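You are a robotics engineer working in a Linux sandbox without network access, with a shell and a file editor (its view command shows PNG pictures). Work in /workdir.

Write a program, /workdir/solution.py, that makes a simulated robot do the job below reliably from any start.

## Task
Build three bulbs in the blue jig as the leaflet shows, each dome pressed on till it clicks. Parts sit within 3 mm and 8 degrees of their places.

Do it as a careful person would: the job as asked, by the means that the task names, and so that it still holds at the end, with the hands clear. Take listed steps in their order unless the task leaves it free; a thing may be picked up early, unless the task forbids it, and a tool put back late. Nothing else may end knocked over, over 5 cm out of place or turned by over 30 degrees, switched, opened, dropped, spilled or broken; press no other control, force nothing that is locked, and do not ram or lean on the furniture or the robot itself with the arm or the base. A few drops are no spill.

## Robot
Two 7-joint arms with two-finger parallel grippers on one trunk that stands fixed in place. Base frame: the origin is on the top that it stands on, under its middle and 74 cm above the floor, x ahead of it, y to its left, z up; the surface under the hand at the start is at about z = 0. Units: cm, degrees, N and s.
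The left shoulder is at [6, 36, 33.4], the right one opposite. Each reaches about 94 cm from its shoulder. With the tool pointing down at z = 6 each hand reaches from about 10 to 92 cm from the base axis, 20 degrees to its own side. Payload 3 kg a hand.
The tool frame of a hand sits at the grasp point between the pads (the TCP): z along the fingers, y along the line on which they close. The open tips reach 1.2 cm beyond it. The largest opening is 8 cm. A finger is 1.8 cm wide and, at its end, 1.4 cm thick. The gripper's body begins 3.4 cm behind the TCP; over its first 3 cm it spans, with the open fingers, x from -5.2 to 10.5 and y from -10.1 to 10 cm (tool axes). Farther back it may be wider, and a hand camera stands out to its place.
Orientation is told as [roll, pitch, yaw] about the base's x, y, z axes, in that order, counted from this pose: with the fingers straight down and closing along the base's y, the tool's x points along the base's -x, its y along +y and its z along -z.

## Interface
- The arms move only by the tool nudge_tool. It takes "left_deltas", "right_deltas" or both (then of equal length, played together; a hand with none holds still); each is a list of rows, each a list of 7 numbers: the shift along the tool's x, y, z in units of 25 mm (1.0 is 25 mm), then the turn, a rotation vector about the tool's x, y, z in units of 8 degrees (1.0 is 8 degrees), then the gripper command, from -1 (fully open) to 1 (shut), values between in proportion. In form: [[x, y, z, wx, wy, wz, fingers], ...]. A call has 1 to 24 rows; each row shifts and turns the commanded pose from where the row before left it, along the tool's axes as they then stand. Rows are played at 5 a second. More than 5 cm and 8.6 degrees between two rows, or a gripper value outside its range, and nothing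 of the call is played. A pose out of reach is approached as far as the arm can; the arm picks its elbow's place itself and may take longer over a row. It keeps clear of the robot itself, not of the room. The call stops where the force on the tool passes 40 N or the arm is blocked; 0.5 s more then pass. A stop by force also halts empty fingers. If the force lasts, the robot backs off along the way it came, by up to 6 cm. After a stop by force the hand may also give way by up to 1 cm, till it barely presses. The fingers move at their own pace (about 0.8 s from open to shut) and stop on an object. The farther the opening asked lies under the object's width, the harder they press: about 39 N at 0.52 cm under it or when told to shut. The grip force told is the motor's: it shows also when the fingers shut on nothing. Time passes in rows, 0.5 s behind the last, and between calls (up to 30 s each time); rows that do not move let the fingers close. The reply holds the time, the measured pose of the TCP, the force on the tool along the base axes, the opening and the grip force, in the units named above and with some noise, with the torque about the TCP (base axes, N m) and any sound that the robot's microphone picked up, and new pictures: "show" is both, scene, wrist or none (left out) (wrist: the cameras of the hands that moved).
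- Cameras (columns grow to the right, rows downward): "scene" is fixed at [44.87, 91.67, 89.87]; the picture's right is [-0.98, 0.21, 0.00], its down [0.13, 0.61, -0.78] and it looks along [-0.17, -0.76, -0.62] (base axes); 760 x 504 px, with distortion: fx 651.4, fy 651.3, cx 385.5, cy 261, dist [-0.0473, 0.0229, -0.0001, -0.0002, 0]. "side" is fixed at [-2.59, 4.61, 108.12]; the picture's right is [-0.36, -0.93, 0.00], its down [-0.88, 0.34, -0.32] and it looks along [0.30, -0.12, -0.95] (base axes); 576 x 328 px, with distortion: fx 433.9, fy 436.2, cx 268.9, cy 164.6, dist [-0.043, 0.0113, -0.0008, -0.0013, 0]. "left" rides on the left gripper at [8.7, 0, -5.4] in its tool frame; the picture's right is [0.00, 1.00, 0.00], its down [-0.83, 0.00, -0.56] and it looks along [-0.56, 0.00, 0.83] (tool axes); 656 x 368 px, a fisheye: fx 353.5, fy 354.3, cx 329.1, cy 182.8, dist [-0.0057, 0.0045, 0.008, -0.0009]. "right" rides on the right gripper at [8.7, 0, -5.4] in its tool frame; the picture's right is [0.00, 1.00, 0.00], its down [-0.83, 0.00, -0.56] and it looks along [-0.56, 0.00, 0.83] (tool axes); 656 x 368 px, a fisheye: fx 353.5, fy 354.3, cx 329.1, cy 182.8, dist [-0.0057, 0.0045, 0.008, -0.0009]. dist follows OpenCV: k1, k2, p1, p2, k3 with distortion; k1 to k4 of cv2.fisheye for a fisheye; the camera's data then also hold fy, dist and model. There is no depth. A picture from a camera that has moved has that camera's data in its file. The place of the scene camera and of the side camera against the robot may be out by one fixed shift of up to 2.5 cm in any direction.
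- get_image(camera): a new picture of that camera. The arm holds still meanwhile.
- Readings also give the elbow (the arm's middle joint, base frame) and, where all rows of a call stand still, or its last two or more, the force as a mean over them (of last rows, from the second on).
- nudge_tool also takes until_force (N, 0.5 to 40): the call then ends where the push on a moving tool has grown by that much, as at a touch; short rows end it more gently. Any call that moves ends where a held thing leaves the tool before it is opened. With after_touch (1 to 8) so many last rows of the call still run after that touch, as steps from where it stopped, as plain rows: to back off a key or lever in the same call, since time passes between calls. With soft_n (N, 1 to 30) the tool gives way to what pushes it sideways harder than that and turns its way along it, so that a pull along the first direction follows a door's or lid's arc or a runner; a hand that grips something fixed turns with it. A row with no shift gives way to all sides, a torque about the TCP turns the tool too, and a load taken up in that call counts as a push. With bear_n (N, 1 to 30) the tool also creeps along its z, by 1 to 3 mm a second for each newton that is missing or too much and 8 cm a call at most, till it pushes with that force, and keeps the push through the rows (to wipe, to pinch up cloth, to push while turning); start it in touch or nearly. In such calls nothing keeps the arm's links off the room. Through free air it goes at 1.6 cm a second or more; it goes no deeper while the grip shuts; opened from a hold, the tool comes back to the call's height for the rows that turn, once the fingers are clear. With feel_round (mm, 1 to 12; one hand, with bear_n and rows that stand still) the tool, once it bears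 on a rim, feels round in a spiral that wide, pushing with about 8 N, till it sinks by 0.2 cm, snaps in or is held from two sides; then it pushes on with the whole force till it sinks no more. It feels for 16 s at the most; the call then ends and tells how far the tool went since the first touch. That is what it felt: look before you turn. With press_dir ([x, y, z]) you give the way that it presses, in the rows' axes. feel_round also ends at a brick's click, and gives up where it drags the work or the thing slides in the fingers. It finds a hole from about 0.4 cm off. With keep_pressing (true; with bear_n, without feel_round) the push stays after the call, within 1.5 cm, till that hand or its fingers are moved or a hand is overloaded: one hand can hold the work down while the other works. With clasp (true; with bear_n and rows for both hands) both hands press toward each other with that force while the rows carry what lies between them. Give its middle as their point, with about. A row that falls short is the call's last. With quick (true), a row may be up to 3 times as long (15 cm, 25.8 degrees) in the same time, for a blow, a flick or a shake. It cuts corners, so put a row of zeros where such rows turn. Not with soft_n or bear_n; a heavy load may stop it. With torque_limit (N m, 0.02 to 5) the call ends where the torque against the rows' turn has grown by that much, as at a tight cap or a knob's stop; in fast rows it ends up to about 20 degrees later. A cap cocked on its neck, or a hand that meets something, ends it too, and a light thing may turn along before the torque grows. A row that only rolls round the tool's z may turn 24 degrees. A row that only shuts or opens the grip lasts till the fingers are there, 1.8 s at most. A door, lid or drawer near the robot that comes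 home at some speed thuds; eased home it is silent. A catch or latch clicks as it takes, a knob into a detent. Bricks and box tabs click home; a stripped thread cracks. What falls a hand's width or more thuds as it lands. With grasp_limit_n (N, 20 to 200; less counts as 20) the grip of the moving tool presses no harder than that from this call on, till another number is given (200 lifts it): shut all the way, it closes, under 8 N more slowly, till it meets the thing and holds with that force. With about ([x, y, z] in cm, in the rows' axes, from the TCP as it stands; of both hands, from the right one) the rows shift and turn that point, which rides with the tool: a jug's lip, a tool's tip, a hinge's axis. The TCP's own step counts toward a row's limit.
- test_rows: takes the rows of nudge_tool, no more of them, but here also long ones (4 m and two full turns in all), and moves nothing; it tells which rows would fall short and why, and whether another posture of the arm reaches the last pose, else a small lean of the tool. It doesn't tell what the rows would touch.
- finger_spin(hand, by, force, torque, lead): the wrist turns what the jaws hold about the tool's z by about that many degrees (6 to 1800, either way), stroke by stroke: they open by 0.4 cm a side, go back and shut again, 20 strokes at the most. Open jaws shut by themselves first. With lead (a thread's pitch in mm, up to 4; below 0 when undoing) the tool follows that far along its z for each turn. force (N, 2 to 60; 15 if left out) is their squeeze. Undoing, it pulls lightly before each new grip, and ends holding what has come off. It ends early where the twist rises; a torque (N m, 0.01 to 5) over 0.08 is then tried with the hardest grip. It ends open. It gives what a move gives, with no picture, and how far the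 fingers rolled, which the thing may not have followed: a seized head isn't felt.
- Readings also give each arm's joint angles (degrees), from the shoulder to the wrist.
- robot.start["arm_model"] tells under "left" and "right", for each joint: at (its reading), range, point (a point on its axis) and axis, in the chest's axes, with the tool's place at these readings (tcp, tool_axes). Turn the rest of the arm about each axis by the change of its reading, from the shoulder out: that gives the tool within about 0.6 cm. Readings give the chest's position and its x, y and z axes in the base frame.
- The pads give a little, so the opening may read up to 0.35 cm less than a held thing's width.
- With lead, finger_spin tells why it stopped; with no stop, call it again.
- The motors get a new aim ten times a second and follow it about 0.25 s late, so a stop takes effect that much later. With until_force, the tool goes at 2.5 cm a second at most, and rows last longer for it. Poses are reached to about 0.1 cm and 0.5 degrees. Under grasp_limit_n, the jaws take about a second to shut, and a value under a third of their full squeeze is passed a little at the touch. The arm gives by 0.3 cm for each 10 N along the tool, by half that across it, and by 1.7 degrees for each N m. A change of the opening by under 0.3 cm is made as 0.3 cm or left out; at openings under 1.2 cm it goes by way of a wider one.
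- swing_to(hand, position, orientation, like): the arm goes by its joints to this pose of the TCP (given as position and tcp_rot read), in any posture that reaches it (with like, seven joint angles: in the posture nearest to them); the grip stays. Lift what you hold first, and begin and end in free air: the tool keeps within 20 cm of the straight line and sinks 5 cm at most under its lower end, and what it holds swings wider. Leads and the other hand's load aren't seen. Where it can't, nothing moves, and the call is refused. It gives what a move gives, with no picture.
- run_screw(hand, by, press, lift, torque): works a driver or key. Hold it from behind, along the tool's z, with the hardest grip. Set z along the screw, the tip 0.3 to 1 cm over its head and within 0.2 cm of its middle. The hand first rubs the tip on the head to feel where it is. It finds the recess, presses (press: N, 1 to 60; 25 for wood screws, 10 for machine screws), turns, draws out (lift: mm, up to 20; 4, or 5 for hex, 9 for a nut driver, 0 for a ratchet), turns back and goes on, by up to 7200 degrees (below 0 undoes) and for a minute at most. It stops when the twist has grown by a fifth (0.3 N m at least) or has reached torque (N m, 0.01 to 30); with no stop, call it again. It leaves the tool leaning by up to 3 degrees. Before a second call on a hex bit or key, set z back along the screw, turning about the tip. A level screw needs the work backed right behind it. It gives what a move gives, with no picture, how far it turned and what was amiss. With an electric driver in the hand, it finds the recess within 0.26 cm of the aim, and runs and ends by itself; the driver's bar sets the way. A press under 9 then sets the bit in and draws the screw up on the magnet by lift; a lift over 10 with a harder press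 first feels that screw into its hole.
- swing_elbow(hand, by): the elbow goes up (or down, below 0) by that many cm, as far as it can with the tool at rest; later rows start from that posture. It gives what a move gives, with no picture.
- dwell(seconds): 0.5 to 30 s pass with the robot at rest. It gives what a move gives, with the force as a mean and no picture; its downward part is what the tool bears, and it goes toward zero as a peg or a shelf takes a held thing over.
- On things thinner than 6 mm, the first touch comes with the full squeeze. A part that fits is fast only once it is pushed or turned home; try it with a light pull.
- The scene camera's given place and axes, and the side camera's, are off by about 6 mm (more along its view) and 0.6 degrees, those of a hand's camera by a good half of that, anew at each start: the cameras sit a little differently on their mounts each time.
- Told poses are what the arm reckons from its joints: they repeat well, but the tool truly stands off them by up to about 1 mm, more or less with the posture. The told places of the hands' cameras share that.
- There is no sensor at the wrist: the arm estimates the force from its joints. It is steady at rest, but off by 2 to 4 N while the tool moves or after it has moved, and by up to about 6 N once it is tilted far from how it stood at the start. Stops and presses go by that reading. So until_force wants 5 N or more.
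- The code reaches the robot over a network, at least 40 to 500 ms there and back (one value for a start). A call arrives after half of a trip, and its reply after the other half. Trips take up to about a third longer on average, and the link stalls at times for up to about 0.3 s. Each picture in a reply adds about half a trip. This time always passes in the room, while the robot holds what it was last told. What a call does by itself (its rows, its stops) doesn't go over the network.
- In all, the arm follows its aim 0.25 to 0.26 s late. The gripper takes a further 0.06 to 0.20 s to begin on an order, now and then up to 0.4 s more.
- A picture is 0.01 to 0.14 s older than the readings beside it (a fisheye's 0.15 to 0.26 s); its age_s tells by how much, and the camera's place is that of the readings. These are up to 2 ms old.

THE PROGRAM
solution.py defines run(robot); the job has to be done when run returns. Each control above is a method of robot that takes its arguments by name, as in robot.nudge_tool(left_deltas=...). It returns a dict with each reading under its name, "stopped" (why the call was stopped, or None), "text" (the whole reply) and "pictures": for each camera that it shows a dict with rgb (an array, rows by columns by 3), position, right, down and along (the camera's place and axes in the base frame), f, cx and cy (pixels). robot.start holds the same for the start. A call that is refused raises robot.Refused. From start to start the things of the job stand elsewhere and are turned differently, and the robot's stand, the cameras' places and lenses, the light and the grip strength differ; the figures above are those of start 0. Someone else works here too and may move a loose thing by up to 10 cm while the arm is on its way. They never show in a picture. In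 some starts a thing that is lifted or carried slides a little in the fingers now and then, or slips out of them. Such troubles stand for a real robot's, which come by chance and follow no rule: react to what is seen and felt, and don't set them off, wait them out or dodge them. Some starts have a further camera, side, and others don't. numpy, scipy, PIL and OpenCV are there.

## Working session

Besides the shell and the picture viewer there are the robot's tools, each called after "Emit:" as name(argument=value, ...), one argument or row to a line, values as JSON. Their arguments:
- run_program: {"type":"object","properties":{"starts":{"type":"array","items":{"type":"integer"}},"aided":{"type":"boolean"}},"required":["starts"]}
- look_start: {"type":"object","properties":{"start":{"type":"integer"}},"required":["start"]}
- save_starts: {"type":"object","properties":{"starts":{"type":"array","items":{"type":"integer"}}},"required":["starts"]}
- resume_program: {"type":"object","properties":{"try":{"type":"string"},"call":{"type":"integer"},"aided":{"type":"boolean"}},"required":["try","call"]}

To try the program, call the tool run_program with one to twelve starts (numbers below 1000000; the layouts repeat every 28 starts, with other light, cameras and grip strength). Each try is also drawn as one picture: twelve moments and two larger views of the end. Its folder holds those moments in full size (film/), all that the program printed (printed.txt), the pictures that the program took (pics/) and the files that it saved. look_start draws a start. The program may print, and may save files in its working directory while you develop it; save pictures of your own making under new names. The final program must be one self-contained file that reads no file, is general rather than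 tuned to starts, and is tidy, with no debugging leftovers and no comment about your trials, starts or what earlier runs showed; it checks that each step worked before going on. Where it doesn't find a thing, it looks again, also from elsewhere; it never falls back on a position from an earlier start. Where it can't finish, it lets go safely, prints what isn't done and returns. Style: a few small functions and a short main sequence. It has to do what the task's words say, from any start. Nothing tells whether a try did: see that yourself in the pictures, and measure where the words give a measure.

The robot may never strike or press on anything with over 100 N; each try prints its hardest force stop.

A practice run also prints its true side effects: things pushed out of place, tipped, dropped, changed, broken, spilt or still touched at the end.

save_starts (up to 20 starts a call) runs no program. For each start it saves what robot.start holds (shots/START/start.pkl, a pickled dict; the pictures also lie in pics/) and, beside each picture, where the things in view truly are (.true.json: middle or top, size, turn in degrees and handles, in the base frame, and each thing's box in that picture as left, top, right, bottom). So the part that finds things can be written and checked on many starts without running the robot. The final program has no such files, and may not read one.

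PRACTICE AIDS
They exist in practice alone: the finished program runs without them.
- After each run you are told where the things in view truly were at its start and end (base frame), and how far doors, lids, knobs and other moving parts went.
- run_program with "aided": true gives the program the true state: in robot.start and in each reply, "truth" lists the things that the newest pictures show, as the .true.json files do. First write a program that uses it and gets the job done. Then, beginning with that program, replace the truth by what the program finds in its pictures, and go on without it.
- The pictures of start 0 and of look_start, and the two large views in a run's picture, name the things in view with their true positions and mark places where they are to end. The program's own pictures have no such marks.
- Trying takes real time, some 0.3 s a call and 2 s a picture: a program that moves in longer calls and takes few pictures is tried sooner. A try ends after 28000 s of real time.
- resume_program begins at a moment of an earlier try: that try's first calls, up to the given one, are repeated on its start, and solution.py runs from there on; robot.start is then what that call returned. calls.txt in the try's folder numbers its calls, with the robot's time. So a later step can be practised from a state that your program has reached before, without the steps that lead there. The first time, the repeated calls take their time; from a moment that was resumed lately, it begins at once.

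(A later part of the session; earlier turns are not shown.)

```bash
cd /workdir && cat src/75_look.py src/65_bench.py src/60_find.py
```

```text
# ---------------------------------------------------------------- looking round

def go(arm, bench, q, T):
    arm.other.park(bench.solids())
    arm.travel(q, bench.solids(), T)


def from_above(swivel, tilt, R):
    return abs(swivel) / 120 + abs(tilt) / 12


def look_at(arms, bench, point, distance, dislike=from_above):
    """A picture of the point by the arm that can take it best, or None."""
    point = np.array(point, float)
    options = [(*arm.viewpoint(point, distance, bench.solids(), dislike), arm) for arm in arms]
    for _, q, T, arm in sorted(options, key=lambda option: option[0] + option[3].parked):
        if q is not None:
            try:
                go(arm, bench, q, T)
            except Stuck:
                continue
            view = arm.look()
            arm.hide_robot(view)
            return view
    return None


def find_jig(arms, bench):
    """Looks along the bench for a blue oblong, and makes sure of it from right above."""
    views = []
    for y, distance in ((-20, 55), (10, 50), (-45, 50), (-20, 42), (40, 50), (-70, 50)):
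        views += filter(None, [look_at(arms, bench, [30, y, 0], distance)])
        jig, score = guess_jig(views)
        view = score > 0.3 and look_at(arms, bench, jig[:3, 3], 42)
        if view:
            views.append(view)
            jig, match = fit_jig(view, guess_jig([view])[0], [1, 1, 0.5, 0.5, 0.5, 3], (10, 6, 4, 3, 2))
            if match > 0.7:
                return bench.set_jig(jig)
    raise Stuck('the jig was not found')


def calibrate(arm, bench, swivels):
    """Learns from pictures of the jig how the hand's camera sits, and where the jig is."""
    views = []
    for wanted, distance in zip(swivels, (20, 27, 20)):
        def dislike(swivel, tilt, R):
            return abs(swivel - wanted) / 30 + np.degrees(np.arccos(-R[2, 2])) / 15

        tries = (look_at([arm], bench, apply(bench.jig, 2 * Z), distance + more, dislike) for more in (0, 8, 20))
        views += islice(filter(None, tries), 1)
    views = [view for view in views if view.shows(view.project(apply(bench.jig, grid([-9, 9], [0], [2])))).any()]
    if views:
        mount, jig, match = fit_mount(views, bench.jig)
        if match > 0.6:
            arm.mount, arm.calibrated = mount, True
            bench.set_jig(jig)


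def survey(arms, bench):
    """Finds the jig, the things round it and the parts."""
    find_jig(arms, bench)
    for swivels in ((-90, 0, 90), (-45, 20, 60)):
        for arm in sorted(arms, key=lambda arm: -abs(bench.jig[1, 3] - arm.base[1])):
            if not arm.calibrated:
                calibrate(arm, bench, swivels)
    points = [(x, bench.jig[1, 3] + y, 0) for x, y in ((18, -36), (40, -36), (40, 0), (18, 0), (18, 40), (40, 40))]
    views = list(filter(None, (look_at(arms, bench, point, 42) for point in points)))
    bench.find_fixtures(views)
    for view in views:
        bench.notice(view)
    search(arms, bench, KINDS, bench.jig[:3, 3], 36)


def search(arms, bench, kinds, near, distance, dislike=from_above):
    """Looks at what has not been seen, the nearest first, till no part of these kinds is missing."""
    robot = [*MAST[:1], *(drum(pose(arm.base), 9, (0, 9)) for arm in arms)]
    wanted = bench.within(CELLS) & (clearance(balls_of(CELLS.reshape(-1, 3), 0)[:, None], robot + bench.fixed)
                                    > 0).reshape(CELLS.shape[:2])
    remote = np.linalg.norm(CELLS - near, axis=-1)
    for _ in range(14):
        wanted &= ~bench.seen
        need = cv2.GaussianBlur(wanted.astype(np.float32), (0, 0), 7) * wanted
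        if need.max() < 0.1 or all(bench.missing(kind) <= 0 for kind in kinds):
            return
        point = CELLS.reshape(-1, 3)[((need > 0.1) * (need + 0.3) / (remote + 15)).argmax()]
        wanted &= np.linalg.norm(CELLS - point, axis=-1) > 7
        view = look_at(arms, bench, point, distance, dislike)
        if view:
            bench.notice(view)


def search_anew(arms, bench, kind, near):
    """Goes over the whole bench for a part that is missing: from above, from the side and from nearer by.

    Where there seem to be too many of another kind, it may have been taken for one of them."""
    for distance, slant in ((36, 0), (30, 24), (28, 0)):
        for part in sorted(bench.parts, key=lambda part: np.linalg.norm(part.middle - near)):
            if bench.missing(kind) > 0 > bench.missing(part.kind) and part in bench.parts and not part.inspected:
                with suppress(Stuck):
                    inspect(arms, bench, part)
        if bench.missing(kind) > 0:
            bench.seen[:] = False
            search(arms, bench, [kind], near, distance, lambda swivel, tilt, R: from_above(swivel, tilt - slant, R))


def inspect(arms, bench, part):
    """Takes a close look at a loose part, and forgets it if it isn't there.

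    How a driver stands, and which way an overturned plate is tipped, show only at a slant."""
    def dislike(swivel, tilt, R):
        if part.kind is PLATE and part.on_head:
            return abs(swivel) / 120 + (34 - tilt) / 4
        return abs(swivel) / 120 + (abs(tilt - 24) / 10 if part.kind is DRIVER else tilt / 12 + 3 * (tilt > 20))

    for distance in (16, 21, 26, 33, 42)[part.kind is not BODY or not part.upright:]:
        view = look_at(arms, bench, part.middle, distance, dislike)
        if view is None:
            continue
        part.distance = np.inf
        bench.notice(view)
        if part not in bench.parts:
            raise Stuck(f'the {part.kind.name} is gone')
        part.inspected = np.isfinite(part.distance)
        if part.inspected and part.kind is BODY and part.upright:
            angle = pocket_turn(view, part.T)
            part.T, part.inspected = part.T @ pose(rotation=turn(Z, angle or 0)), angle is not None
        if part.inspected:
            return
    bench.parts.remove(part)
    raise Stuck(f"the {part.kind.name} can't be made out")
# ---------------------------------------------------------------- what is known of the bench

REACH_ALONG = 58        # the job's things lie within this distance to either side of the jig
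WALL = 44               # and the wall stands this far behind it
CEILING = 90            # the arms keep under this height
ROOMY, TIGHT, GRAZING = 0.35, 0.05, -0.4        # gaps between a hand at work and the outlines of the things round it
CELLS = grid(MAP_X, MAP_Y, [1.5]).reshape(len(MAP_X), len(MAP_Y), 3)


def bare(view):
    return ramp(np.abs(view.grey - 80), 45, 25) * ramp(np.abs(view.blue), 0.08, 0.04)


def guess_jig(views):
    blue = mosaic(views, lambda view: ramp(view.blue, 0.07, 0.14), JIG_TOP)
    return find_oblong(blue, mosaic(views, bare, 0.5), (12.45, 2.97), range(-180, 0, 5))


class Bench:
    def __init__(self):
        self.jig = self.tray = None
        self.origin = pose([24, 0, 0])      # the base's axes at the jig; till it is found, as near as it may be
        self.fixed = [level(13), self.across(14, 27.5)]     # till more has been seen
        self.screens = []           # corners of things that hide the top
        self.parts = []             # the loose ones
        self.bulbs = [[], [], []]   # the parts that sit in each socket
        self.unchecked = None       # the plan by which a part was put in that has still to be checked
        self.strokes = []           # from where and by how much the robot has tried to drag parts
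        self.seen = np.zeros(CELLS.shape[:2], bool)
        self.margin = ROOMY

    def but(self, **changes):
        other = copy(self)
        vars(other).update(changes)
        return other

    def set_jig(self, T):
        first, self.origin = self.jig is None, pose(T[:3, 3] * [1, 1, 0])
        self.jig = self.origin @ pose(rotation=turn(Z, yaw_of(T[:3, 0])))
        if first:
            self.fixed = [level(LOOSE_HEIGHT), self.across(14, 27.5), *self.surroundings()]

    def across(self, behind, height, span=(-200, 200)):
        """All that lies farther than this behind the jig, up to the height."""
        return box(self.origin, (behind, 90), span, (0, height))

    def surroundings(self):
        """Room for whatever stands beyond the job's own stretch of the bench."""
        spans = (-200, -REACH_ALONG - 6), (REACH_ALONG + 6, 200)
        return [self.across(behind, height, span) for span in spans for behind, height in ((-14, 13), (19, 27.5))]

    def find_fixtures(self, views):
        near = np.abs(CELLS[..., 1] - self.jig[1, 3]) < REACH_ALONG - 15
        self.fixed = [*self.surroundings(), box(self.jig, (-12.5, 12.5), (-3, 3), (0, JIG_TOP)),
                      box(self.jig, (-14.7, 14.7), (-1.15, 1.15), (0, 0.32))]
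        self.fixed += [drum(self.jig @ pose(x * X), 0.5, (0, 0.55)) for x in (-13.55, 13.55)]
        self.fixed += [drum(self.jig @ pose(i * PITCH * X), 1.8, (0, 3.1)) for i in (-1, 0, 1)]

        white = mosaic(views, whiteness, 0.3)
        foot, score = find_oblong(white, 1 - white, (21, 1.2), np.arange(-120, -60, 1.5), near, open_back=True)
        if score > 0.6:
            board = foot @ pose(-1.2 * Y, turn(X, -36))
            self.fixed += [box(board, (-21.7, 21.7), (-0.5, 9), (0, 33.2)), box(foot, (-21.7, 21.7), (6, 21), (0, 10))]
            self.screens.append(np.vstack([apply(board, grid([-22, 22], [-0.3], [0, 33])),
                                           apply(foot, grid([-22, 22], [21], [0]))]))
        else:
            self.fixed.append(self.across(19, 27.5))

        dark = mosaic(views, lambda view: ramp(view.grey, 95, 45) * ramp(np.abs(view.blue), 0.08, 0.04), 0.6)
        tray, score = find_oblong(dark, (1 - dark) * mosaic(views, bare, 0.6), TRAY_HALF, range(-180, 0, 3), near)
        if score > 0.12:
            self.tray = tray = fit_tray(views, tray)
            self.fixed.append(box(tray, *np.outer(TRAY_HALF + 0.1, [-1, 1]), (0, TRAY_TOP)))
            for x in (-7.7, 0, 7.7):
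                self.fixed += [drum(tray @ pose([x, -4, 0]), 1.9, (0, 2.5)),
                               box(tray, (x - 1.2, x + 1.2), (3.8, 5.6), (0, 1.6))]

        red = mosaic(views, lambda view: ramp(view.red, 0.15, 0.25), 3) > 0.5
        labels, count = ndimage.label(ndimage.binary_opening(red & (np.abs(CELLS[..., 0] - 25) < 25), iterations=3))
        for i in range(count):
            centre, size, angle = cv2.minAreaRect(CELLS[labels == i + 1, :2].astype(np.float32))
            spans = np.outer(np.add(size, 1.5), [-0.5, 0.5])
            self.fixed.append(box(pose([*centre, 0], turn(Z, angle)), *spans, (0, 3.1)))

    def on_tray(self, point):
        return self.tray is not None and (np.abs(apply(inv(self.tray), point)[:2]) < TRAY_HALF).all()

    def floor(self, point):
        if (np.abs(apply(inv(self.jig), point)[:2]) < [12.45, 2.97]).all():
            return JIG_TOP
        return TRAY_TOP * self.on_tray(point)

    def within(self, points):
        return (np.abs(points - self.jig[:3, 3] + 3 * X)[..., :2] < [31, REACH_ALONG]).all(-1)

    def solids(self, without=()):
        parts = [part for part in sum(self.bulbs, self.parts) if part not in without]
        room = [self.across(WALL, 150), box(pose(), (-90, 120), (-200, 200), (CEILING, 200))]
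        return room + MAST + self.fixed + [solid for part in parts for solid in part.solids]

    def seat(self, kind, socket):
        """Where a part belongs. The driver's board is toward the robot, and all else goes by the body."""
        if self.bulbs[socket]:
            return self.bulbs[socket][0].T @ pose((kind.seat - BODY.seat) * Z)
        return self.jig @ pose([(socket - 1) * PITCH, 0, kind.seat])

    def open_sockets(self, kind):
        return [i for i, bulb in enumerate(self.bulbs) if len(bulb) == KINDS.index(kind)]

    def loose(self, kind):
        return [part for part in self.parts if part.kind is kind]

    def missing(self, kind):
        return sum(len(bulb) <= KINDS.index(kind) for bulb in self.bulbs) - len(self.loose(kind))

    def notice(self, view):
        """Brings the list of loose parts up to date with a picture."""
        for corners in self.screens + [part.hull for bulb in self.bulbs for part in bulb]:
            view.hide(corners)
        rows, columns = view.grey.shape
        ground = view.on_level(grid(range(rows), range(columns))[:, ::-1].reshape(rows, columns, 2), 2.0)
        allowed = self.within(ground) & (view.hidden == 0) & (unit(view.eye - ground)[..., 2] > 0.64)
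        found = find_white_parts(view, allowed, self.floor) + find_drivers(view, allowed, self.floor)
        found = [part for part in found if view.shows(view.project(part.hull)).mean() > 0.75]
        for part in found:
            view.hide(part.hull)

        def plain(points):
            round_them = view.shows(view.project(points[..., None, :] + circle(2.5, 0, 8))).all(-1)
            return round_them & (unit(view.eye - points)[..., 2] > 0.75)

        self.seen |= plain(CELLS) & (np.linalg.norm(view.eye - CELLS, axis=-1) < 52)
        for old in list(self.parts):
            room = 1.5 if old.kind is DRIVER else 3.5
            new = min((p for p in found if (p.kind is DRIVER) == (old.kind is DRIVER)),
                      key=lambda p: np.linalg.norm(p.middle - old.middle), default=None)
            if new and np.linalg.norm(new.middle - old.middle) < room:
                found.remove(new)
                if new.distance < max(old.distance, 30):
                    old.update(new)
            elif plain(old.middle) and np.linalg.norm(old.middle - view.eye) < max(old.distance, 35):
                self.parts.remove(old)
        self.parts += found
# ---------------------------------------------------------------- finding things

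MAP_X, MAP_Y = np.arange(-10, 80, 0.5), np.arange(-120, 110, 0.5)


def ramp(image, low, high):
    return np.clip((image - low) / (high - low), 0, 1).astype(np.float32)


def whiteness(view):
    return ramp(view.grey, 105, 135) * ramp(np.abs(view.blue), 0.08, 0.05)


def mosaic(views, feature, z):
    """A map of the feature on the level z, NaN where no picture shows it."""
    cells = grid(MAP_X, MAP_Y, [z]).reshape(len(MAP_X), len(MAP_Y), 3)
    total, weight = 0.0, 0.0
    for view in views:
        pixels = view.project(cells)
        steep = view.shows(pixels) * (np.maximum(unit(view.eye - cells)[..., 2] - 0.45, 0)) ** 2
        total, weight = total + steep * sample(feature(view), pixels), weight + steep
    return np.where(weight > 0, total / np.maximum(weight, 1e-9), np.nan)


def find_oblong(inside, around, half, yaws, allowed=True, open_back=False):
    """The pose of the oblong that best has the one map within it and the other round it, and its score up to 1."""
    n = int(2 * np.hypot(*half)) + 6
    cells = grid(*[np.arange(-n, n + 1) / 2] * 2, [0]).reshape(2 * n + 1, -1, 3)
    best = -np.inf, None
    for yaw in yaws:
        local = cells @ turn(Z, yaw)
        out = (np.abs(local[..., :2]) - half).max(-1)
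        kernels = ramp(out, 0.25, -0.25), ramp(out, -0.25, 0.25) * (out < 2) * (not open_back or local[..., 1] < 0)
        score = allowed * sum(cv2.filter2D(np.nan_to_num(values, nan=0.3).astype(np.float32), -1, kernel / kernel.sum())
                              for values, kernel in zip((inside, around), kernels)) - 1
        i, j = np.unravel_index(score.argmax(), score.shape)
        if score[i, j] > best[0]:
            best = score[i, j], pose([MAP_X[i], MAP_Y[j], 0], turn(Z, yaw))
    return best[::-1]


def stood(rest, kind, point, yaw, floor):
    """The pose of a part that rests on the floor with its middle over the point."""
    T = pose([0, 0, floor], turn(Z, yaw)) @ rest
    return shifted(T, (point - apply(T, kind.middle)) * [1, 1, 0])


def propped(T, kind, floor):
    """The pose T of a resting part, but tipped about its rim if it is a body that lies across a step."""
    if kind is not BODY or not 20 < tilt_of(T) < 135:
        return T
    cap, middle = floor(apply(T, 0.6 * Z)), floor(apply(T, kind.middle))
    rim = at_height(pose(apply(T, 6.5 * Z)), middle)
    return rim @ pose(rotation=turn(unit(np.cross(Z, T[:3, 2])), 10 * (cap - middle))) @ inv(rim) @ T


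def on_sight(view, pixel, rest, kind, floor):
    """Where the middle of a resting part is when it is seen at the pixel, and the height of what it rests on."""
    height = apply(rest, kind.middle)[2]
    z = floor(view.on_level(pixel, height + 0.3))
    return view.on_level(pixel, height + z), z


def guess_white_parts(view, pixel, floor):
    """The likeliest pose near the pixel for each way in which a white part can rest, the best first."""
    patch, pixels, to_patch = view.patch(view.grey, view.on_level(pixel, 2.0), 17, 8)
    slopes = np.stack([cv2.Sobel(patch, cv2.CV_32F, *order) / 8 for order in ((1, 0), (0, 1))], -1)
    strength = ramp(np.linalg.norm(slopes, axis=-1), 2, 10)
    agreement = [ramp(unit(slopes) @ direction[:2], 0.8, 0.95) * strength for direction in circle(1, 0, 16)]
    agreement = np.stack([np.where(view.shows(pixels), cv2.dilate(a, np.ones((3, 3))), 0.35) for a in agreement])
    n = len(patch)
    shifts = grid(*[range(-24, 25, 2)] * 2).astype(int)
    guesses = []
    for kind in (BODY, PLATE, DOME):
        for rest, yaws in kind.rests:
            point, z = on_sight(view, pixel, rest, kind, floor)
            tries = []
            for yaw in yaws:
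                T = propped(stood(rest, kind, point, yaw, z), kind, floor)
                edges = kind.edges(apply(inv(T), view.eye))[::2]
                spots, beside = (to_patch(apply(T, edges[:, 0] + d * edges[:, 1])) for d in (0, 0.05))
                x, y = np.clip(spots.round().astype(int)[:, None] + shifts, 0, n - 1).T
                scores = agreement[np.round(yaw_of((beside - spots).T) / 22.5).astype(int) % 16, y, x].mean(1)
                tries.append((scores.max(), yaw, pixels[tuple(n // 2 + shifts[scores.argmax(), ::-1])]))
            score, yaw, where = max(tries, key=lambda t: t[0])
            point, z = on_sight(view, where, rest, kind, floor)
            guesses.append((score, kind, propped(stood(rest, kind, point, yaw, z), kind, floor)))
    return sorted(guesses, key=lambda guess: -guess[0])


def fit_white_part(view, kind, T, lift=0.05):
    """The part as it fits the picture near T, or None."""
    tip = 5 if tilt_of(T) < 135 else 1
    spread = [1, 1, lift, 0.01, 0.01, 0.01] if tilt_of(T) < 20 else [1, 1, 0.1, tip, tip, 15]
    far = view.scale(T[:3, 3]) * 0.45
    T, match, shown = fit_pose(view, kind.edges, T, spread, (max(far, 3), max(far / 2, 2.5), 2), pivot=kind.middle[2])
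    part = Part(kind, T, match * min(shown + 0.2, 1), np.linalg.norm(T[:3, 3] - view.eye))
    return part if shown > 0.5 and match > 0.5 else None


def find_white_parts(view, allowed, floor):
    """Explains the white in the picture by parts, the largest patch first."""
    left = whiteness(view) * allowed
    scale = view.f[0] / view.eye[2]
    parts = []
    for _ in range(20):
        density = cv2.blur(left, (int(2 * scale),) * 2)
        if density.max() < 0.06:
            break
        pixel = np.array(cv2.minMaxLoc(density)[3], float)
        guesses = guess_white_parts(view, pixel, floor)
        fits = [fit_white_part(view, kind, T) for score, kind, T in guesses if score > max(0.4, guesses[0][0] - 0.2)]
        fits = [p for p in fits if p and looks_right(view, p)
                and all(np.linalg.norm(p.middle - other.middle) > 3.5 for other in parts)]
        if fits:
            parts.append(max(fits, key=lambda p: p.match))
            outline = cv2.convexHull(view.project(parts[-1].hull).round().astype(np.int32))
            cv2.fillConvexPoly(left, outline, 0)
            cv2.polylines(left, [outline], True, 0, int(0.8 * scale))
        cv2.circle(left, pixel.astype(int), int((1 if fits else 2) * scale), 0, -1)
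    return parts


def looks_right(view, part):
    """A dome is white all over, and so is the back of a plate, which has a dark knob on its front.

    A body has a dark cap and is darker inside than out."""
    def grey(radius, z, share=50, side=slice(None)):
        return np.percentile(sample(view.grey, view.project(apply(part.T, circle(radius, z, 24)[side]))), share)

    if part.kind is DOME:
        return min(grey(0.4, 1.15), grey(1.3, 1.15), grey(2, 1.15)) > 105
    if part.kind is PLATE and part.on_head:
        return part.match > 0.8 and min(grey(0.4, 0, 10), grey(1.3, 0, 10), grey(2, 0, 10)) > 105
    if part.kind is PLATE:
        return grey(2.2, 0.15) > max(105, 1.2 * grey(0.3, 1.0))
    if part.upright:
        return grey(2.77, 6.8) > 1.05 * grey(1.8, 6.8)
    if part.on_head:
        near = circle(1, 0, 24) @ apply(inv(part.T), view.eye) > 0
        return part.match > 0.65 and grey(1.7, 3.4, 50, near) > max(100, 1.14 * grey(1.1, 2.0, 30, near))
    return part.match > 0.65 and min(grey(0.8, 3, 20), grey(1.3, 4, 20), grey(1.8, 5, 50)) > 95


def pocket_turn(view, T):
    """How far the pocket in a body at T is turned from its x axis, or None: its walls show as straight lines."""
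    yaws, across, score = np.arange(-90, 90, 1.0), np.linspace(-0.3, 0.3, 13), 0
    for quarter, (out, half) in enumerate([(0.95, 0.55), (0.6, 0.9)] * 2):
        wall = grid(out + across, np.linspace(-half, half, 17), [3.65]).reshape(len(across), -1, 3)
        points = np.einsum('yij,anj->yani', turn(Z, yaws + 90 * quarter), wall)
        profile = sample(np.log(view.grey), view.project(apply(T, points))).mean(2)
        score = score + half * (np.abs(np.diff(profile)) ** 1.5).sum(1)
    score = ndimage.gaussian_filter1d(score, 2, mode='wrap')
    best = yaws[score.argmax()]
    return best if score[np.abs(wrap(yaws - best, 180)) > 25].max() < 0.75 * score.max() else None


def match_driver(view, poses, reach, fineness):
    """Draws the driver at each pose and slides it over the picture: the best score, pose and pixel of its middle."""
    point = apply(poses[0], DRIVER.middle)
    colours = np.dstack([ramp(view.green, 0, 0.14), ramp(view.yellow, 0.02, 0.24)])
    patch, pixels, to_patch = view.patch(colours, point, 4.4 + 2 * reach, fineness)
    shown = view.shows(pixels).astype(np.float32)
    patch *= shown[..., None]
    rim = int(reach * fineness)
    n = len(patch) - 2 * rim
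    blur = 0.9 * fineness / view.scale(point) + 0.3
    best = 0.0, None, None
    for T in poses:
        drawing = np.zeros((3 * n, 3 * n, 2), np.float32)
        for corners, colour in driver_blocks(apply(inv(T), view.eye)):
            outline = cv2.convexHull(np.round((3 * (to_patch(apply(T, corners)) - rim) + 1) * 16).astype(np.int32))
            cv2.fillConvexPoly(drawing, outline, colour, shift=4)
        drawing = cv2.GaussianBlur(cv2.resize(drawing, (n, n), interpolation=cv2.INTER_AREA), (0, 0), blur)
        near = cv2.dilate(ramp(drawing.max(2), 0.05, 0.1), np.ones((int(fineness) | 1,) * 2))
        size = (cv2.matchTemplate(shown, (drawing ** 2).sum(2), cv2.TM_CCORR)
                * cv2.matchTemplate((patch ** 2).sum(2), near, cv2.TM_CCORR))
        scores = cv2.matchTemplate(patch, drawing, cv2.TM_CCORR) / np.sqrt(np.maximum(size, 1))
        scores = cv2.resize(scores, None, fx=5, fy=5, interpolation=cv2.INTER_CUBIC)
        _, score, _, spot = cv2.minMaxLoc(scores)
        if score > best[0]:
            shift = ((np.array(spot) - 2) / 5 - rim) * view.scale(point) / fineness
            best = score, T, view.project(apply(T, DRIVER.middle)) + shift
    return best


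def fit_driver(view, T, turns=range(-12, 13, 3)):
    """The driver as it fits the picture near T, on the same level."""
    for yaws in (turns, (-2, -1, 0, 1, 2)):
        centre = pose(apply(T, DRIVER.middle))
        poses = [centre @ pose(rotation=turn(Z, yaw)) @ inv(centre) @ T for yaw in yaws]
        match, T, pixel = match_driver(view, poses, 0.6, min(2 * view.scale(centre[:3, 3]), 22))
        if T is None:
            return None
        T = shifted(T, view.on_level(pixel, centre[2, 3]) - centre[:3, 3])
    return Part(DRIVER, T, match, np.linalg.norm(T[:3, 3] - view.eye))


def find_drivers(view, allowed, floor):
    """Explains the green and yellow in the picture by drivers."""
    yellow = ramp(view.yellow, 0.08, 0.16) * ramp(view.red, 0.2, 0.14)
    left = np.maximum(ramp(view.green, 0.025, 0.06), yellow) * allowed
    scale = view.f[0] / view.eye[2]
    parts = []
    for _ in range(8):
        density = cv2.GaussianBlur(left, (0, 0), 0.6 * scale)
        if density.max() < 0.05:
            break
        pixel = np.array(cv2.minMaxLoc(density)[3], float)
        fits = []
        for rest, yaws in DRIVER.rests:
            point, z = on_sight(view, pixel, rest, DRIVER, floor)
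            match, T, where = match_driver(view, [stood(rest, DRIVER, point, yaw, z) for yaw in yaws], 1.3, 9)
            if T is not None:
                point, z = on_sight(view, where, rest, DRIVER, floor)
                fits.append((match, stood(rest, DRIVER, point, yaw_of((T @ inv(rest))[:3, 0]), z)))
        fits = [fit_driver(view, T) for match, T in fits if match > max(fit[0] for fit in fits) - 0.06]
        part = max(filter(None, fits), key=lambda p: p.match, default=None)
        if part and part.match > 0.8 and all(np.linalg.norm(part.middle - other.middle) > 1 for other in parts):
            parts.append(part)
            outline = cv2.convexHull(view.project(part.hull).round().astype(np.int32))
            cv2.fillConvexPoly(left, outline, 0)
            cv2.polylines(left, [outline], True, 0, int(0.6 * scale))
        cv2.circle(left, pixel.astype(int), int(scale), 0, -1)
    return parts


def fit_tray(views, T):
    x, match, _ = fit_edges([(view, view.grey, tray_edges) for view in views],
                            lambda x: [inv(view.T) @ T @ twist(x) for view in views],
                            [1, 1, 0.01, 0.01, 0.01, 2], (8, 5, 3))
    return T @ twist(x * (match > 0.3))


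def jig_sights(view):
    return [(view, 400 * view.blue, jig_outline), (view, view.rgb[..., 2], jig_rings)]


def fit_jig(view, T, spread, reaches):
    to_camera = inv(view.T) @ T
    x, match, shown = fit_edges(jig_sights(view), lambda x: [to_camera @ twist(x)] * 2, spread, reaches)
    return T @ twist(x), match * (shown > 0.15)


def fit_mount(views, jig):
    """How the camera really sits against its told place and where the jig is, from pictures of it."""
    for view in views:
        view.T = view.told
        seen, _ = fit_jig(view, jig, [1, 1, 0.4, 0.5, 0.5, 2], (16, 10, 6, 4, 3, 2))
        view.T = jig @ inv(seen) @ view.told
    offsets = [inv(view.T) @ jig for view in views]

    def places(x):
        return [inv(view.told @ twist(x[:6])) @ jig @ twist(x[6:]) for view in views]

    spread = np.array([0.4] * 3 + [0.4] * 3 + [1, 1, 0.05, 0.05, 0.05, 2])
    corners = grid([-10, 10], [-3, 3], [1.5])
    start = least_squares(lambda x: np.r_[np.ravel([apply(a, corners) - apply(b, corners) for a, b in zip(
        places(x), offsets)]) / 0.1, x / spread], np.zeros(12)).x
    x, match, _ = fit_edges([sight for view in views for sight in jig_sights(view)],
                            lambda x: np.repeat(places(start + x), 2, 0), spread, (4, 3, 2))
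    x += start
    return twist(x[:6]), jig @ twist(x[6:]), match
```

```bash
cd /workdir && cat src/55_shapes.py src/78_close.py dev/x_drop.py dev/log.py
```

```text
# ---------------------------------------------------------------- what the things look like

PITCH = 8.8             # between the jig's sockets
JIG_TOP, TRAY_TOP = 1.15, 0.6
TRAY_HALF = np.array([11.4, 7.15])

BODY_PROFILE = np.array([(0, 2.4), (1.18, 2.4), (2.85, 5.7), (2.85, 6.8), (0, 6.8)])
PLATE_PROFILE = np.array([(0, 0), (2.53, 0), (2.53, 0.15), (0, 0.15)])
KNOB_PROFILE = np.array([(0, 0.15), (0.6, 0.15), (0.6, 1.4), (0, 1.4)])
DOME_PROFILE = np.array([(0, 0), (2.55, 0)] + [(2.95 * np.cos(a), 1.15 + 2.95 * np.sin(a))
                                               for a in np.radians(np.linspace(-12, 90, 18))])


def body_edges(eye):
    outline = lathe_outline(BODY_PROFILE, eye)
    if eye[2] < -5:     # the cap stands before it
        return outline[np.min([passes(outline, eye, z) for z in (0, 1.2, 2.3)], 0) > 1.3]
    return np.concatenate([outline, hoop(2.68, 6.8, 1, eye, 36)]) if eye[2] > 9.5 else outline


def plate_edges(eye):
    disc = lathe_outline(PLATE_PROFILE, eye)
    if eye[2] < 0:
        return disc
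    return np.concatenate([disc[passes(disc, eye, 1.4) > 0.7], lathe_outline(KNOB_PROFILE, eye, 24) * [[1], [-1]]])


def dome_edges(eye):
    return lathe_outline(DOME_PROFILE, eye)


def jig_outline(eye):
    """The long sides of the jig's plate, and its ends beside the clamps; blue counts as bright."""
    edges = []
    for side in (1, -1):
        z = JIG_TOP if eye[1] * side < 2.97 else 0.0
        edges.append(line([-12.45, side * 2.97, z], [12.45, side * 2.97, z], -side * Y, eye, 40))
        z = JIG_TOP if eye[0] * side < 12.45 else 0.0
        edges += [line([side * 12.45, y * 1.5, z], [side * 12.45, y * 2.9, z], -side * X, eye, 4) for y in (1, -1)]
    edges = np.concatenate(edges)
    return edges[np.min([passes(edges, eye, z, i * PITCH * X) for i in (-1, 0, 1) for z in (2, 3.1)], 0) > 2]


def jig_rings(eye):
    """The near outer and the far inner edges of the sockets' lit tops."""
    edges = []
    for centre in np.outer([-1, 0, 1], PITCH * X):
        out = circle(1.0, 0.0, 40)
        toward, unslotted = out @ unit((eye - centre) * [1, 1, 0]), np.abs(out[:, 1]) > 0.4
        edges += [hoop(1.8, 3.1, -1, eye, 40, centre)[unslotted & (toward > 0.3)],
                  hoop(1.13, 2.88, 1, eye, 40, centre)[unslotted & (toward < -0.3)]]
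    return np.concatenate(edges)


def tray_edges(eye):
    """The outline of the dark tray."""
    edges = []
    for out, along in ((X, Y), (-X, Y), (Y, X), (-Y, X)):
        far, half = np.abs([out[:2], along[:2]]) @ TRAY_HALF
        middle = far * out + TRAY_TOP * (eye @ out < far) * Z
        edges.append(line(middle - half * along, middle + half * along, out, eye, 30))
    return np.concatenate(edges)


def driver_blocks(eye):
    """The driver's convex pieces from back to front, each with how green and how yellow it is."""
    board = [(grid([-0.8, 0.8], [-0.45, -0.29], [0, 3]), (1, 0))]
    coil = [(grid([-0.73, 0.73], [-0.29, 0.45], [0.1, 1.2]), (0, 1))]
    caps = [(np.vstack([circle(0.37, z, 12) + [x, 0.08, 0] for z in (1.7, 2.95)]), (0.3, 0)) for x in (-0.4, 0.4)]
    pieces = coil + caps if eye[2] > 1.5 else caps + coil
    return board + pieces if eye[1] > -0.29 else pieces + board


class Kind:
    """A kind of part. Its frame has its origin in the middle of its foot and z up along its axis."""

    def __init__(self, name, edges, middle, height, width, grip, seat, solids, balls, rests):
        self.name, self.edges, self.solids, self.balls = name, edges, solids, np.vstack(balls)
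        self.middle, self.height = middle * Z, height
        self.width = width          # between the fingers
        self.grip = grip            # how far above its foot the fingertips end: along its axis, and across it
        self.seat = seat            # how far above the top its foot is in a finished bulb
        self.rests = rests          # the poses in which it can lie on a level top, each with the yaws that differ


def lying(axis, angle, pivot, height, roll=0):
    """A part's pose when it is tipped over about the point at pivot on its axis, which comes to lie at height."""
    return pose(height * Z, turn(axis, angle) @ turn(Z, roll)) @ pose(-pivot * Z)


BODY = Kind('body', body_edges, 5.0, 6.8, 5.7, (4.75, 5.3), 1.2,
            lambda T: [drum(T, 1.4, (0, 2.8)), drum(T, 2.1, (2.8, 4.2)), drum(T, 2.85, (4.2, 6.8))],
            [[0, 0, 1.2, 1.2], [0, 0, 3.4, 1.6], balls_of(circle(1.9, 5.85, 10), 0.95)],
            [(pose(), [0]), (lying(Y, 72.5, 5.0, 2.5), range(0, 360, 20)), (lying(Y, 180, 6.8, 0), [0])])
DRIVER = Kind('driver', None, 1.5, 3.0, 0.9, (2.5, 1.0), 4.0,
              lambda T: [box(T, (-0.8, 0.8), (-0.45, 0.45), (0, 3))],
              [balls_of(grid([-0.4, 0.4], [0], [0.45, 1.5, 2.55]), 0.45)],
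              [(T, range(0, 360, 15)) for T in [pose()] + [lying(Y, 90, 1.5, height, roll) for roll, height in (
                  (0, 0.8), (90, 0.45), (180, 0.8), (270, 0.45))]])
PLATE = Kind('plate', plate_edges, 0.15, 1.4, 1.2, (0.4, 0.4), 7.1,
             lambda T: [drum(T, 2.55, (0, 0.15)), drum(T, 0.6, (0, 1.4))],
             [balls_of(circle(2.2, 0.35, 16), 0.35), [0, 0, 0.7, 0.7]],
             [(pose(), [0]), (lying(Y, 180, 1.4, 0), [0]), (lying(Y, 147, 0.15, 1.38), range(0, 360, 20))])
DOME = Kind('dome', dome_edges, 1.15, 4.1, 5.9, (0.5, 0.5), 7.35,
            lambda T: [drum(T, 2.95, (0, 2.7)), drum(T, 2.5, (2.7, 4.1))],
            [balls_of(circle(1.8, 1.15, 10), 1.15), [0, 0, 2.1, 2.0]],
            [(pose(), [0])])
KINDS = [BODY, DRIVER, PLATE, DOME]


class Part:
    def __init__(self, kind, T, match=1.0, distance=0.0):
        self.kind, self.T = kind, T
        self.match, self.distance = match, distance     # how well it fitted its picture, and from how far
        self.inspected = False                          # whether it has been seen from nearby, its turn included
        self.moved = False                              # whether the robot has set it down where it is
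        self.missed = []                                # arms and tool poses with which it wasn't picked up

    def update(self, new):
        """Takes over a new sighting. A round part that has kept its place has also kept its turn."""
        tipped = abs(tilt_of(new.T) - tilt_of(self.T)) > 20
        if self.kind is not new.kind or tipped or np.linalg.norm(new.middle - self.middle) > 0.8:
            self.inspected = False
        elif self.upright and self.kind is not DRIVER:
            new.T = pose(new.T[:3, 3], self.T[:3, :3])
        self.kind, self.T, self.match, self.distance = new.kind, new.T, new.match, new.distance

    @property
    def middle(self):
        return apply(self.T, self.kind.middle)

    @property
    def upright(self):
        return tilt_of(self.T) < 20

    @property
    def on_head(self):
        return tilt_of(self.T) > 135

    @property
    def solids(self):
        return self.kind.solids(self.T)

    @property
    def hull(self):
        balls = carried(self.T, self.kind.balls)
        return (balls[:, None, :3] + balls[:, None, 3:] * unit(grid(*[[-1, 0, 1]] * 3))).reshape(-1, 3)
# ---------------------------------------------------------------- measuring at close range

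def hide_nearer(view, bench, point, but=()):
    for part in sum(bench.bulbs, bench.parts):
        if part not in but and np.linalg.norm(part.middle - view.eye) < np.linalg.norm(point - view.eye):
            view.hide(part.hull)


def refit(view, bench, part):
    """Looks for the part where it was last seen. Whether it is there, as far as the picture can tell."""
    hide_nearer(view, bench, part.middle, [part])
    if view.shows(view.project(part.hull)).mean() < 0.6:
        return True
    if part.kind is DRIVER:
        new = fit_driver(view, part.T, (-4, 0, 4))
    else:
        new = fit_white_part(view, part.kind, part.T)
    if new is None or new.match < (0.8 if part.kind is DRIVER else 0.55):
        return False
    part.T = new.T
    return True


def fit_held_white_part(view, tool, held, width):
    """Domes and bodies give a little in the grip, and any part may have slid down."""
    def shape(eye):
        edges = held.kind.edges(eye)
        x, y, _ = apply(T, edges[:, 0]).T
        return edges[(x > 0) | (np.abs(y) < width / 2 + 0.1)]

    squash = {DOME: min((width + 0.15) / DOME.width, 1), BODY: 0.99}.get(held.kind, 1)
    to_camera = inv(view.T) @ tool @ np.diag([1, squash, 1, 1])
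    spread, best = [0.3, 0.1, 0.3, 1, 0.01 if held.kind is DOME else 5, 0.01], (held.T, 0)
    for slide in np.arange(0, 2.5 if held.kind is BODY else 1, 0.4):
        T = shifted(held.T, -slide * tool[2, :3])
        x, match, _ = fit_edges([(view, view.grey, shape)], lambda x: [to_camera @ twist(x) @ T],
                                spread, (14, 9, 5, 3, 2))
        if match > best[1] + 0.05:
            best = twist(x) @ T, match
    return best


def fit_held_driver(view, tool, held):
    """The picture can't tell how far off the driver is; on the line of sight, the likeliest place is taken."""
    pinch = pose([0, 0, 0.9])
    fits = []
    for angle in range(-24, 25, 3):
        swung = pinch @ pose(rotation=turn(Y, angle)) @ inv(pinch)
        match, T, pixel = match_driver(view, [tool @ swung @ held.T], 0.8, 22)
        fits.append((match - 0.01 * (angle != 0) - 0.001 * abs(angle), T, pixel))
    match, T, pixel = max(fits, key=lambda fit: fit[0])
    if T is None:
        return held.T, 0
    T, eye, sight = inv(tool) @ T, apply(inv(tool), view.eye), view.rays(pixel) @ tool[:3, :3]
    eye -= 0.06 * X         # its colours show a little toward the camera
    middle, weights = apply(T, DRIVER.middle), sight / np.array([0.13, 0.13, 0.07]) ** 2
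    return shifted(T, eye + sight * ((middle - eye) @ weights) / (sight @ weights) - middle), match


def measure_held(arm, view):
    """Finds how the part really sits between the fingers. Of a body held by its cap, too little can be seen."""
    held = arm.held
    if not arm.holds:
        raise Stuck(f'the {held.kind.name} has slipped out of the fingers')
    if held.kind is DRIVER:
        T, held.match = fit_held_driver(view, arm.tool, held)
    else:
        T, held.match = fit_held_white_part(view, arm.tool, held, arm.width)
    if held.match > (0.75 if held.kind is DRIVER else 0.45) and arm.width > held.kind.width / 2:
        held.T = T


def find_in_body(view, body):
    """The driver as it stands or leans in the body at this pose, or None."""
    centre = body @ pose(4.6 * Z)
    poses = [centre @ pose(rotation=turn(X, b) @ turn(Y, a)) @ pose(-DRIVER.middle)
             for a, b in grid(range(-45, 46, 9), range(-36, 37, 9))]
    match, T, pixel = match_driver(view, poses, 1.0, 12)
    if match < 0.55:
        return None
    return Part(DRIVER, shifted(T, view.on_level(pixel, centre[2, 3]) - centre[:3, 3]), match)


def measure_seat(view, bench, socket, kind):
    """How far the socket, or the rim of the body in it, is from where it was thought to be."""
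    bulb = bench.bulbs[socket]
    hide_nearer(view, bench, bench.seat(BODY, socket)[:3, 3], bulb)
    if bulb:
        old, point = bulb[0].T, BODY.height * Z
        new, match, _ = fit_pose(view, body_edges, old, [0.3, 0.3, 0.3, 0.5, 0.5, 0.01], (9, 5, 3, 2), BODY.height)
    else:
        old, point = bench.jig, [(socket - 1) * PITCH, 0, 3.1]
        new, match = fit_jig(view, old, [0.2, 0.2, 0.04, 0.2, 0.2, 0.4], (9, 5, 3, 2))
    expected, seen = apply(old, point), apply(new, point)
    if kind is DRIVER:      # like the driver itself, the rim is placed by its known height
        seen = view.on_level(view.project(seen), expected[2])
    return (seen - expected) * (match > 0.4)

# ==== dev: let parts fall at random places of the carry
print = lambda *a: log('PRINT', *a)
_carry = carry; _DROP = {'n': {}, 'rng': None}
QUOTA = {'body': 3, 'driver': 1, 'plate': 2}
def carry(bench, plan):
    arm, kind = plan.arm, plan.part.kind
    if _DROP['rng'] is None: _DROP['rng'] = np.random.default_rng(int(abs(arm.mount[0, 3]) * 1e7))
    rng, n = _DROP['rng'], _DROP['n']
    if plan.socket is None or n.get(kind.name, 0) >= QUOTA.get(kind.name, 0) or rng.random() > 0.55:
        return _carry(bench, plan)
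    way = [arm.joints] + arm.route(plan.place, bench.solids())
    qs = np.vstack([np.linspace(a, b, 20, endpoint=False) for a, b in zip(way, way[1:])] + [way[-1]])
    P = arm.chain.tool(qs)[:, :3, 3]; s = np.r_[0, np.cumsum(np.linalg.norm(np.diff(P, axis=0), axis=1))]
    i = min(int(np.searchsorted(s, rng.uniform(0, s[-1]) if rng.random() < 0.65 else s[-1] - rng.uniform(0, 14))), len(qs) - 2)
    for q in way[1:i // 20 + 1] + [qs[i]]:
        if np.abs(q - arm.joints).max() > 1: arm.swing(q, arm.chain.tool(q)[0])
    n[kind.name] = n.get(kind.name, 0) + 1
    j = min(int(np.searchsorted(s, s[i] + 5)), len(qs) - 1); step = (P[j] - P[i]) * [1, 1, 0] @ arm.sent[:3, :3] / 4
    w = min(arm.width + 0.7, 8)
    log('NOTE drop', kind.name, arm.tool[:3, 3].round())
    arm.call('nudge_tool', **{arm.name + '_deltas': [[*map(float, step / 2.5), 0, 0, 0, float(1 - w / 4)]] * 4})
    arm.sent = arm.tool; arm.call('dwell', seconds=0.5); arm.grip(0)
    if arm.holds: return _carry(bench, plan)
    raise Stuck('staged slip')
_fa2 = fit_all
def fit_all(arms, bench, kind):
    if kind is not DOME: _fa2(arms, bench, kind)
    else: log('NOTE done')
LIMIT = 1900


# ======== dev logging
import pickle, time, traceback, builtins
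np.set_printoptions(precision=2, suppress=True, linewidth=220)
LIMIT = 2000
_LOG = open('log.txt', 'w'); _ST = {'clock': 0, 'truth': None, 'n': 0, 'calls': 0, 'tag': []}; _T0 = time.time()
def log(*a): builtins.print('%4d %6.1f' % (_ST['calls'], _ST['clock']), '  ' * len(_ST['tag']), *a, file=_LOG, flush=True)
def fmt(a):
    if isinstance(a, Part): return '<%s %s yaw%.0f tilt%.1f m%.2f d%.0f>' % (a.kind.name, a.T[:3, 3], yaw_of(a.T[:3, 0]), tilt_of(a.T), a.match, a.distance)
    if isinstance(a, Kind): return a.name
    if isinstance(a, Stroke): return '<stroke %s %s %s %s>' % (a.arm.name, fmt(a.part), fmt(a.start), a.shift)
    if isinstance(a, Arm): return a.name
    if isinstance(a, Plan): return '<plan %s %s cost%.1f sock%s goal%s g%s>' % (a.arm.name, fmt(a.part), a.cost, a.socket, a.goal[:3, 3], rotvec(a.grasp.tool[:3, :3] @ DOWN).round())
    if isinstance(a, np.ndarray) and a.shape == (4, 4): return 'T%s%s' % (a[:3, 3], rotvec(a[:3, :3] if a[2, 2] > 0 else a[:3, :3] @ DOWN).round(1))
    if isinstance(a, (View, Bench)) or callable(a): return ''
    if isinstance(a, (list, tuple)): return '' if a and isinstance(a[0], (Arm, View)) else '[' + ' '.join(fmt(x) for x in a) + ']'
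    if isinstance(a, float): return '%.2f' % a
    return str(a)
def _wrap(name, enter):
    f = globals().get(name)
    if f is None: return
    def g(*a, **k):
        if enter: log(name, *[fmt(x) for x in a])
        _ST['tag'].append(name); t = time.process_time()
        try: r = f(*a, **k)
        except Stuck as e: log('STUCK', e); raise
        finally: _ST['tag'].pop()
        if r is not None or not enter: log('=' if enter else name + ' =', fmt(r), '(%.1fs)' % (time.process_time() - t) if time.process_time() - t > 3 else '')
        return r
    globals()[name] = g
for _n in 'find_jig calibrate search inspect pick set_down insert check recover put_aside drag'.split(): _wrap(_n, True)
for _n in 'fit_mount pocket_turn press'.split(): _wrap(_n, False)
_call = Arm.call
_TR = open('trace.txt', 'w'); _CALLS = open('calls.pkl', 'wb')
def _c(self, control, **a):
    q0 = self.joints
    if _ST['clock'] > LIMIT: raise SystemExit
    try: r = _call(self, control, **a)
    except Stuck as e:
        log('REFUSED', control, self.name, 'from', fmt(self.tool), q0, 'to', np.array(a.get('position')), np.array(a.get('like')), 'other', self.other.joints, 'w', self.width); raise
    _ST['calls'] += 1; _ST['clock'] = r.get('clock', _ST['clock'])
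    pickle.dump((control, a, {k: v for k, v in r.items() if k not in ('pictures', 'text')}), _CALLS); _CALLS.flush()
    rows = a.get(self.name + '_deltas')
    what = ('n%d g%.2f ' % (len(rows), 4 - 4 * rows[0][6]) + ' '.join('%s=%s' % (k[:5], v) for k, v in a.items() if 'deltas' not in k)) if rows else ('off%.0f' % np.abs(self.joints - a['like']).max() if 'like' in a else '')
    builtins.print('%4d %6.1f' % (_ST['calls'], _ST['clock']), '/'.join(_ST['tag'][-1:]), self.name[0], control[:5], what, fmt(self.tool), 'w%.2f' % self.width, 'F', self.told(self.name + '_ft_force').round(0), self.joints.round() if 'like' in a else '', str(r.get('stopped') or '')[:18], r.get('heard') or '', file=_TR, flush=True)
    if r.get('stopped') or r.get('heard'): log('!', str(r.get('stopped'))[11:17], str(r.get('stopped'))[30:70].replace('the force on the tool changed', 'F'), r.get('heard') or '', self.tool[:3, 3], 'w', self.width, 'foot %.2f' % (self.tool @ self.held.T)[2, 3] if self.held else '')
    if control == 'get_image':
        _ST['n'] += 1; tr = r.get('truth'); tr = tr['things'] if isinstance(tr, dict) else tr
        pickle.dump(dict(pic=r['pictures'][self.name], p=self.tool[:3, 3], R=self.tool[:3, :3], arm=self.name, w=self.width, truth=tr, q=self.joints, qo=self.other.joints,
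                         mount=self.mount, tag='/'.join(_ST['tag']), held=self.held and (self.held.kind.name, self.held.T)), open('v%03d.pkl' % _ST['n'], 'wb'))
        _ST['truth'] = tr
        log('pic', _ST['n'], self.name[0], fmt(self.tool))
    return r
Arm.call = _c
_run = run
def run(robot):
    try: _run(robot)
    except Exception: log(traceback.format_exc()); raise
    finally: log('real', time.time() - _T0, 'cpu', time.process_time())
_route = Arm.route
def _r2(self, goal, solids):
    try: return _route(self, goal, solids)
    except Stuck: log('NO ROUTE', self.name, self.joints, goal, self.chain.tool(np.array([self.joints, goal]))[:, :3, 3].ravel()); raise
Arm.route = _r2

def _true(kind, near):
    ts = [t for t in _ST['truth'] or [] if t['name'].endswith(kind.name)]
    t = min(ts, key=lambda t: np.linalg.norm(np.array(t['centre']) - near), default=None)
    return t
def _err(part, T):
    c = apply(T, part.kind.height / 2 * Z); t = _true(part.kind, c)
    if t is None: return np.full(3, np.nan), ''
    return c - t['centre'], 'tilt %.1f/%s yaw %.0f/%s' % (tilt_of(T), t.get('tilt'), yaw_of(T[:3, 0]), t.get('yaw'))
_refit = refit
def refit(view, bench, part):
    old = part.T; r = _refit(view, bench, part); e, n = _err(part, part.T)
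    log('REFIT', part.kind.name, r, 'moved', part.T[:3, 3] - old[:3, 3], 'err', e, n); return r
_mh = measure_held
def measure_held(arm, view, **k):
    old = arm.held.T; _mh(arm, view, **k); e, n = _err(arm.held, arm.tool @ arm.held.T); e0, _ = _err(arm.held, arm.tool @ old); _ST['he'] = e; _ST['R'] = arm.tool[:3, :3]
    log('HELD0' if k else 'HELD', arm.held.kind.name, 'm%.2f w%.2f' % (arm.held.match, arm.width), 'prior err', e0 @ _ST['R'], 'err', e @ _ST['R'], n)
_ms = measure_seat
def measure_seat(view, bench, socket, kind):
    r = _ms(view, bench, socket, kind); est = bench.seat(BODY, socket)[:3, 3] + r + 3.4 * Z
    t = _true(BODY, est) if bench.bulbs[socket] else None
    tc = np.array(t['centre']) if t else np.array([round(bench.jig[0, 3] - .2) + .2, round(bench.jig[1, 3]) - (socket - 1) * PITCH, 4.6])
    log('SEAT shift', r, 'err', (est - tc) @ _ST['R'], 'REL', (est - tc - _ST['he']) @ _ST['R']); return r
def _dump(name, arms, bench):
    P = lambda p: (p.kind.name, p.T, p.match, p.distance)
    pickle.dump(dict(jig=bench.jig,tray=bench.tray,fixed=bench.fixed,screens=bench.screens,seen=bench.seen,parts=[P(p) for p in bench.parts],bulbs=[[P(p) for p in b] for b in bench.bulbs],mounts=[a.mount for a in arms],failed=[a.failed for a in arms]),open(name,'wb'))
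_cp = choose_plan
def choose_plan(arms, bench, kind):
    _dump('last.pkl', arms, bench); t = time.process_time(); r = _cp(arms, bench, kind)
    if time.process_time() - t > 15: log('NOTE plan%.0fs' % (time.process_time() - t))
    return r
_fa = fit_all
def fit_all(arms, bench, kind):
    if kind is BODY:
        _dump('bench.pkl', arms, bench)
    log('=====', kind.name, [len(bench.loose(k)) for k in KINDS]); _fa(arms, bench, kind)
_fib = find_in_body
def find_in_body(view, body):
    d = _fib(view, body); t = _true(DRIVER, body[:3, 3] + 4 * Z) or dict(centre=[0, 0, 0], yaw=0)
    log('INBODY', d and '%s axis %s m%.2f' % (d.middle - body[:3, 3] * [1, 1, 0], d.T[:3, 2], d.match), 'TRUE', np.array(t['centre']) - body[:3, 3] * [1, 1, 0], t.get('tilt'), t['yaw'], t.get('foot_top_z'))
    return d
_wrap('stroke_upright', True)
```

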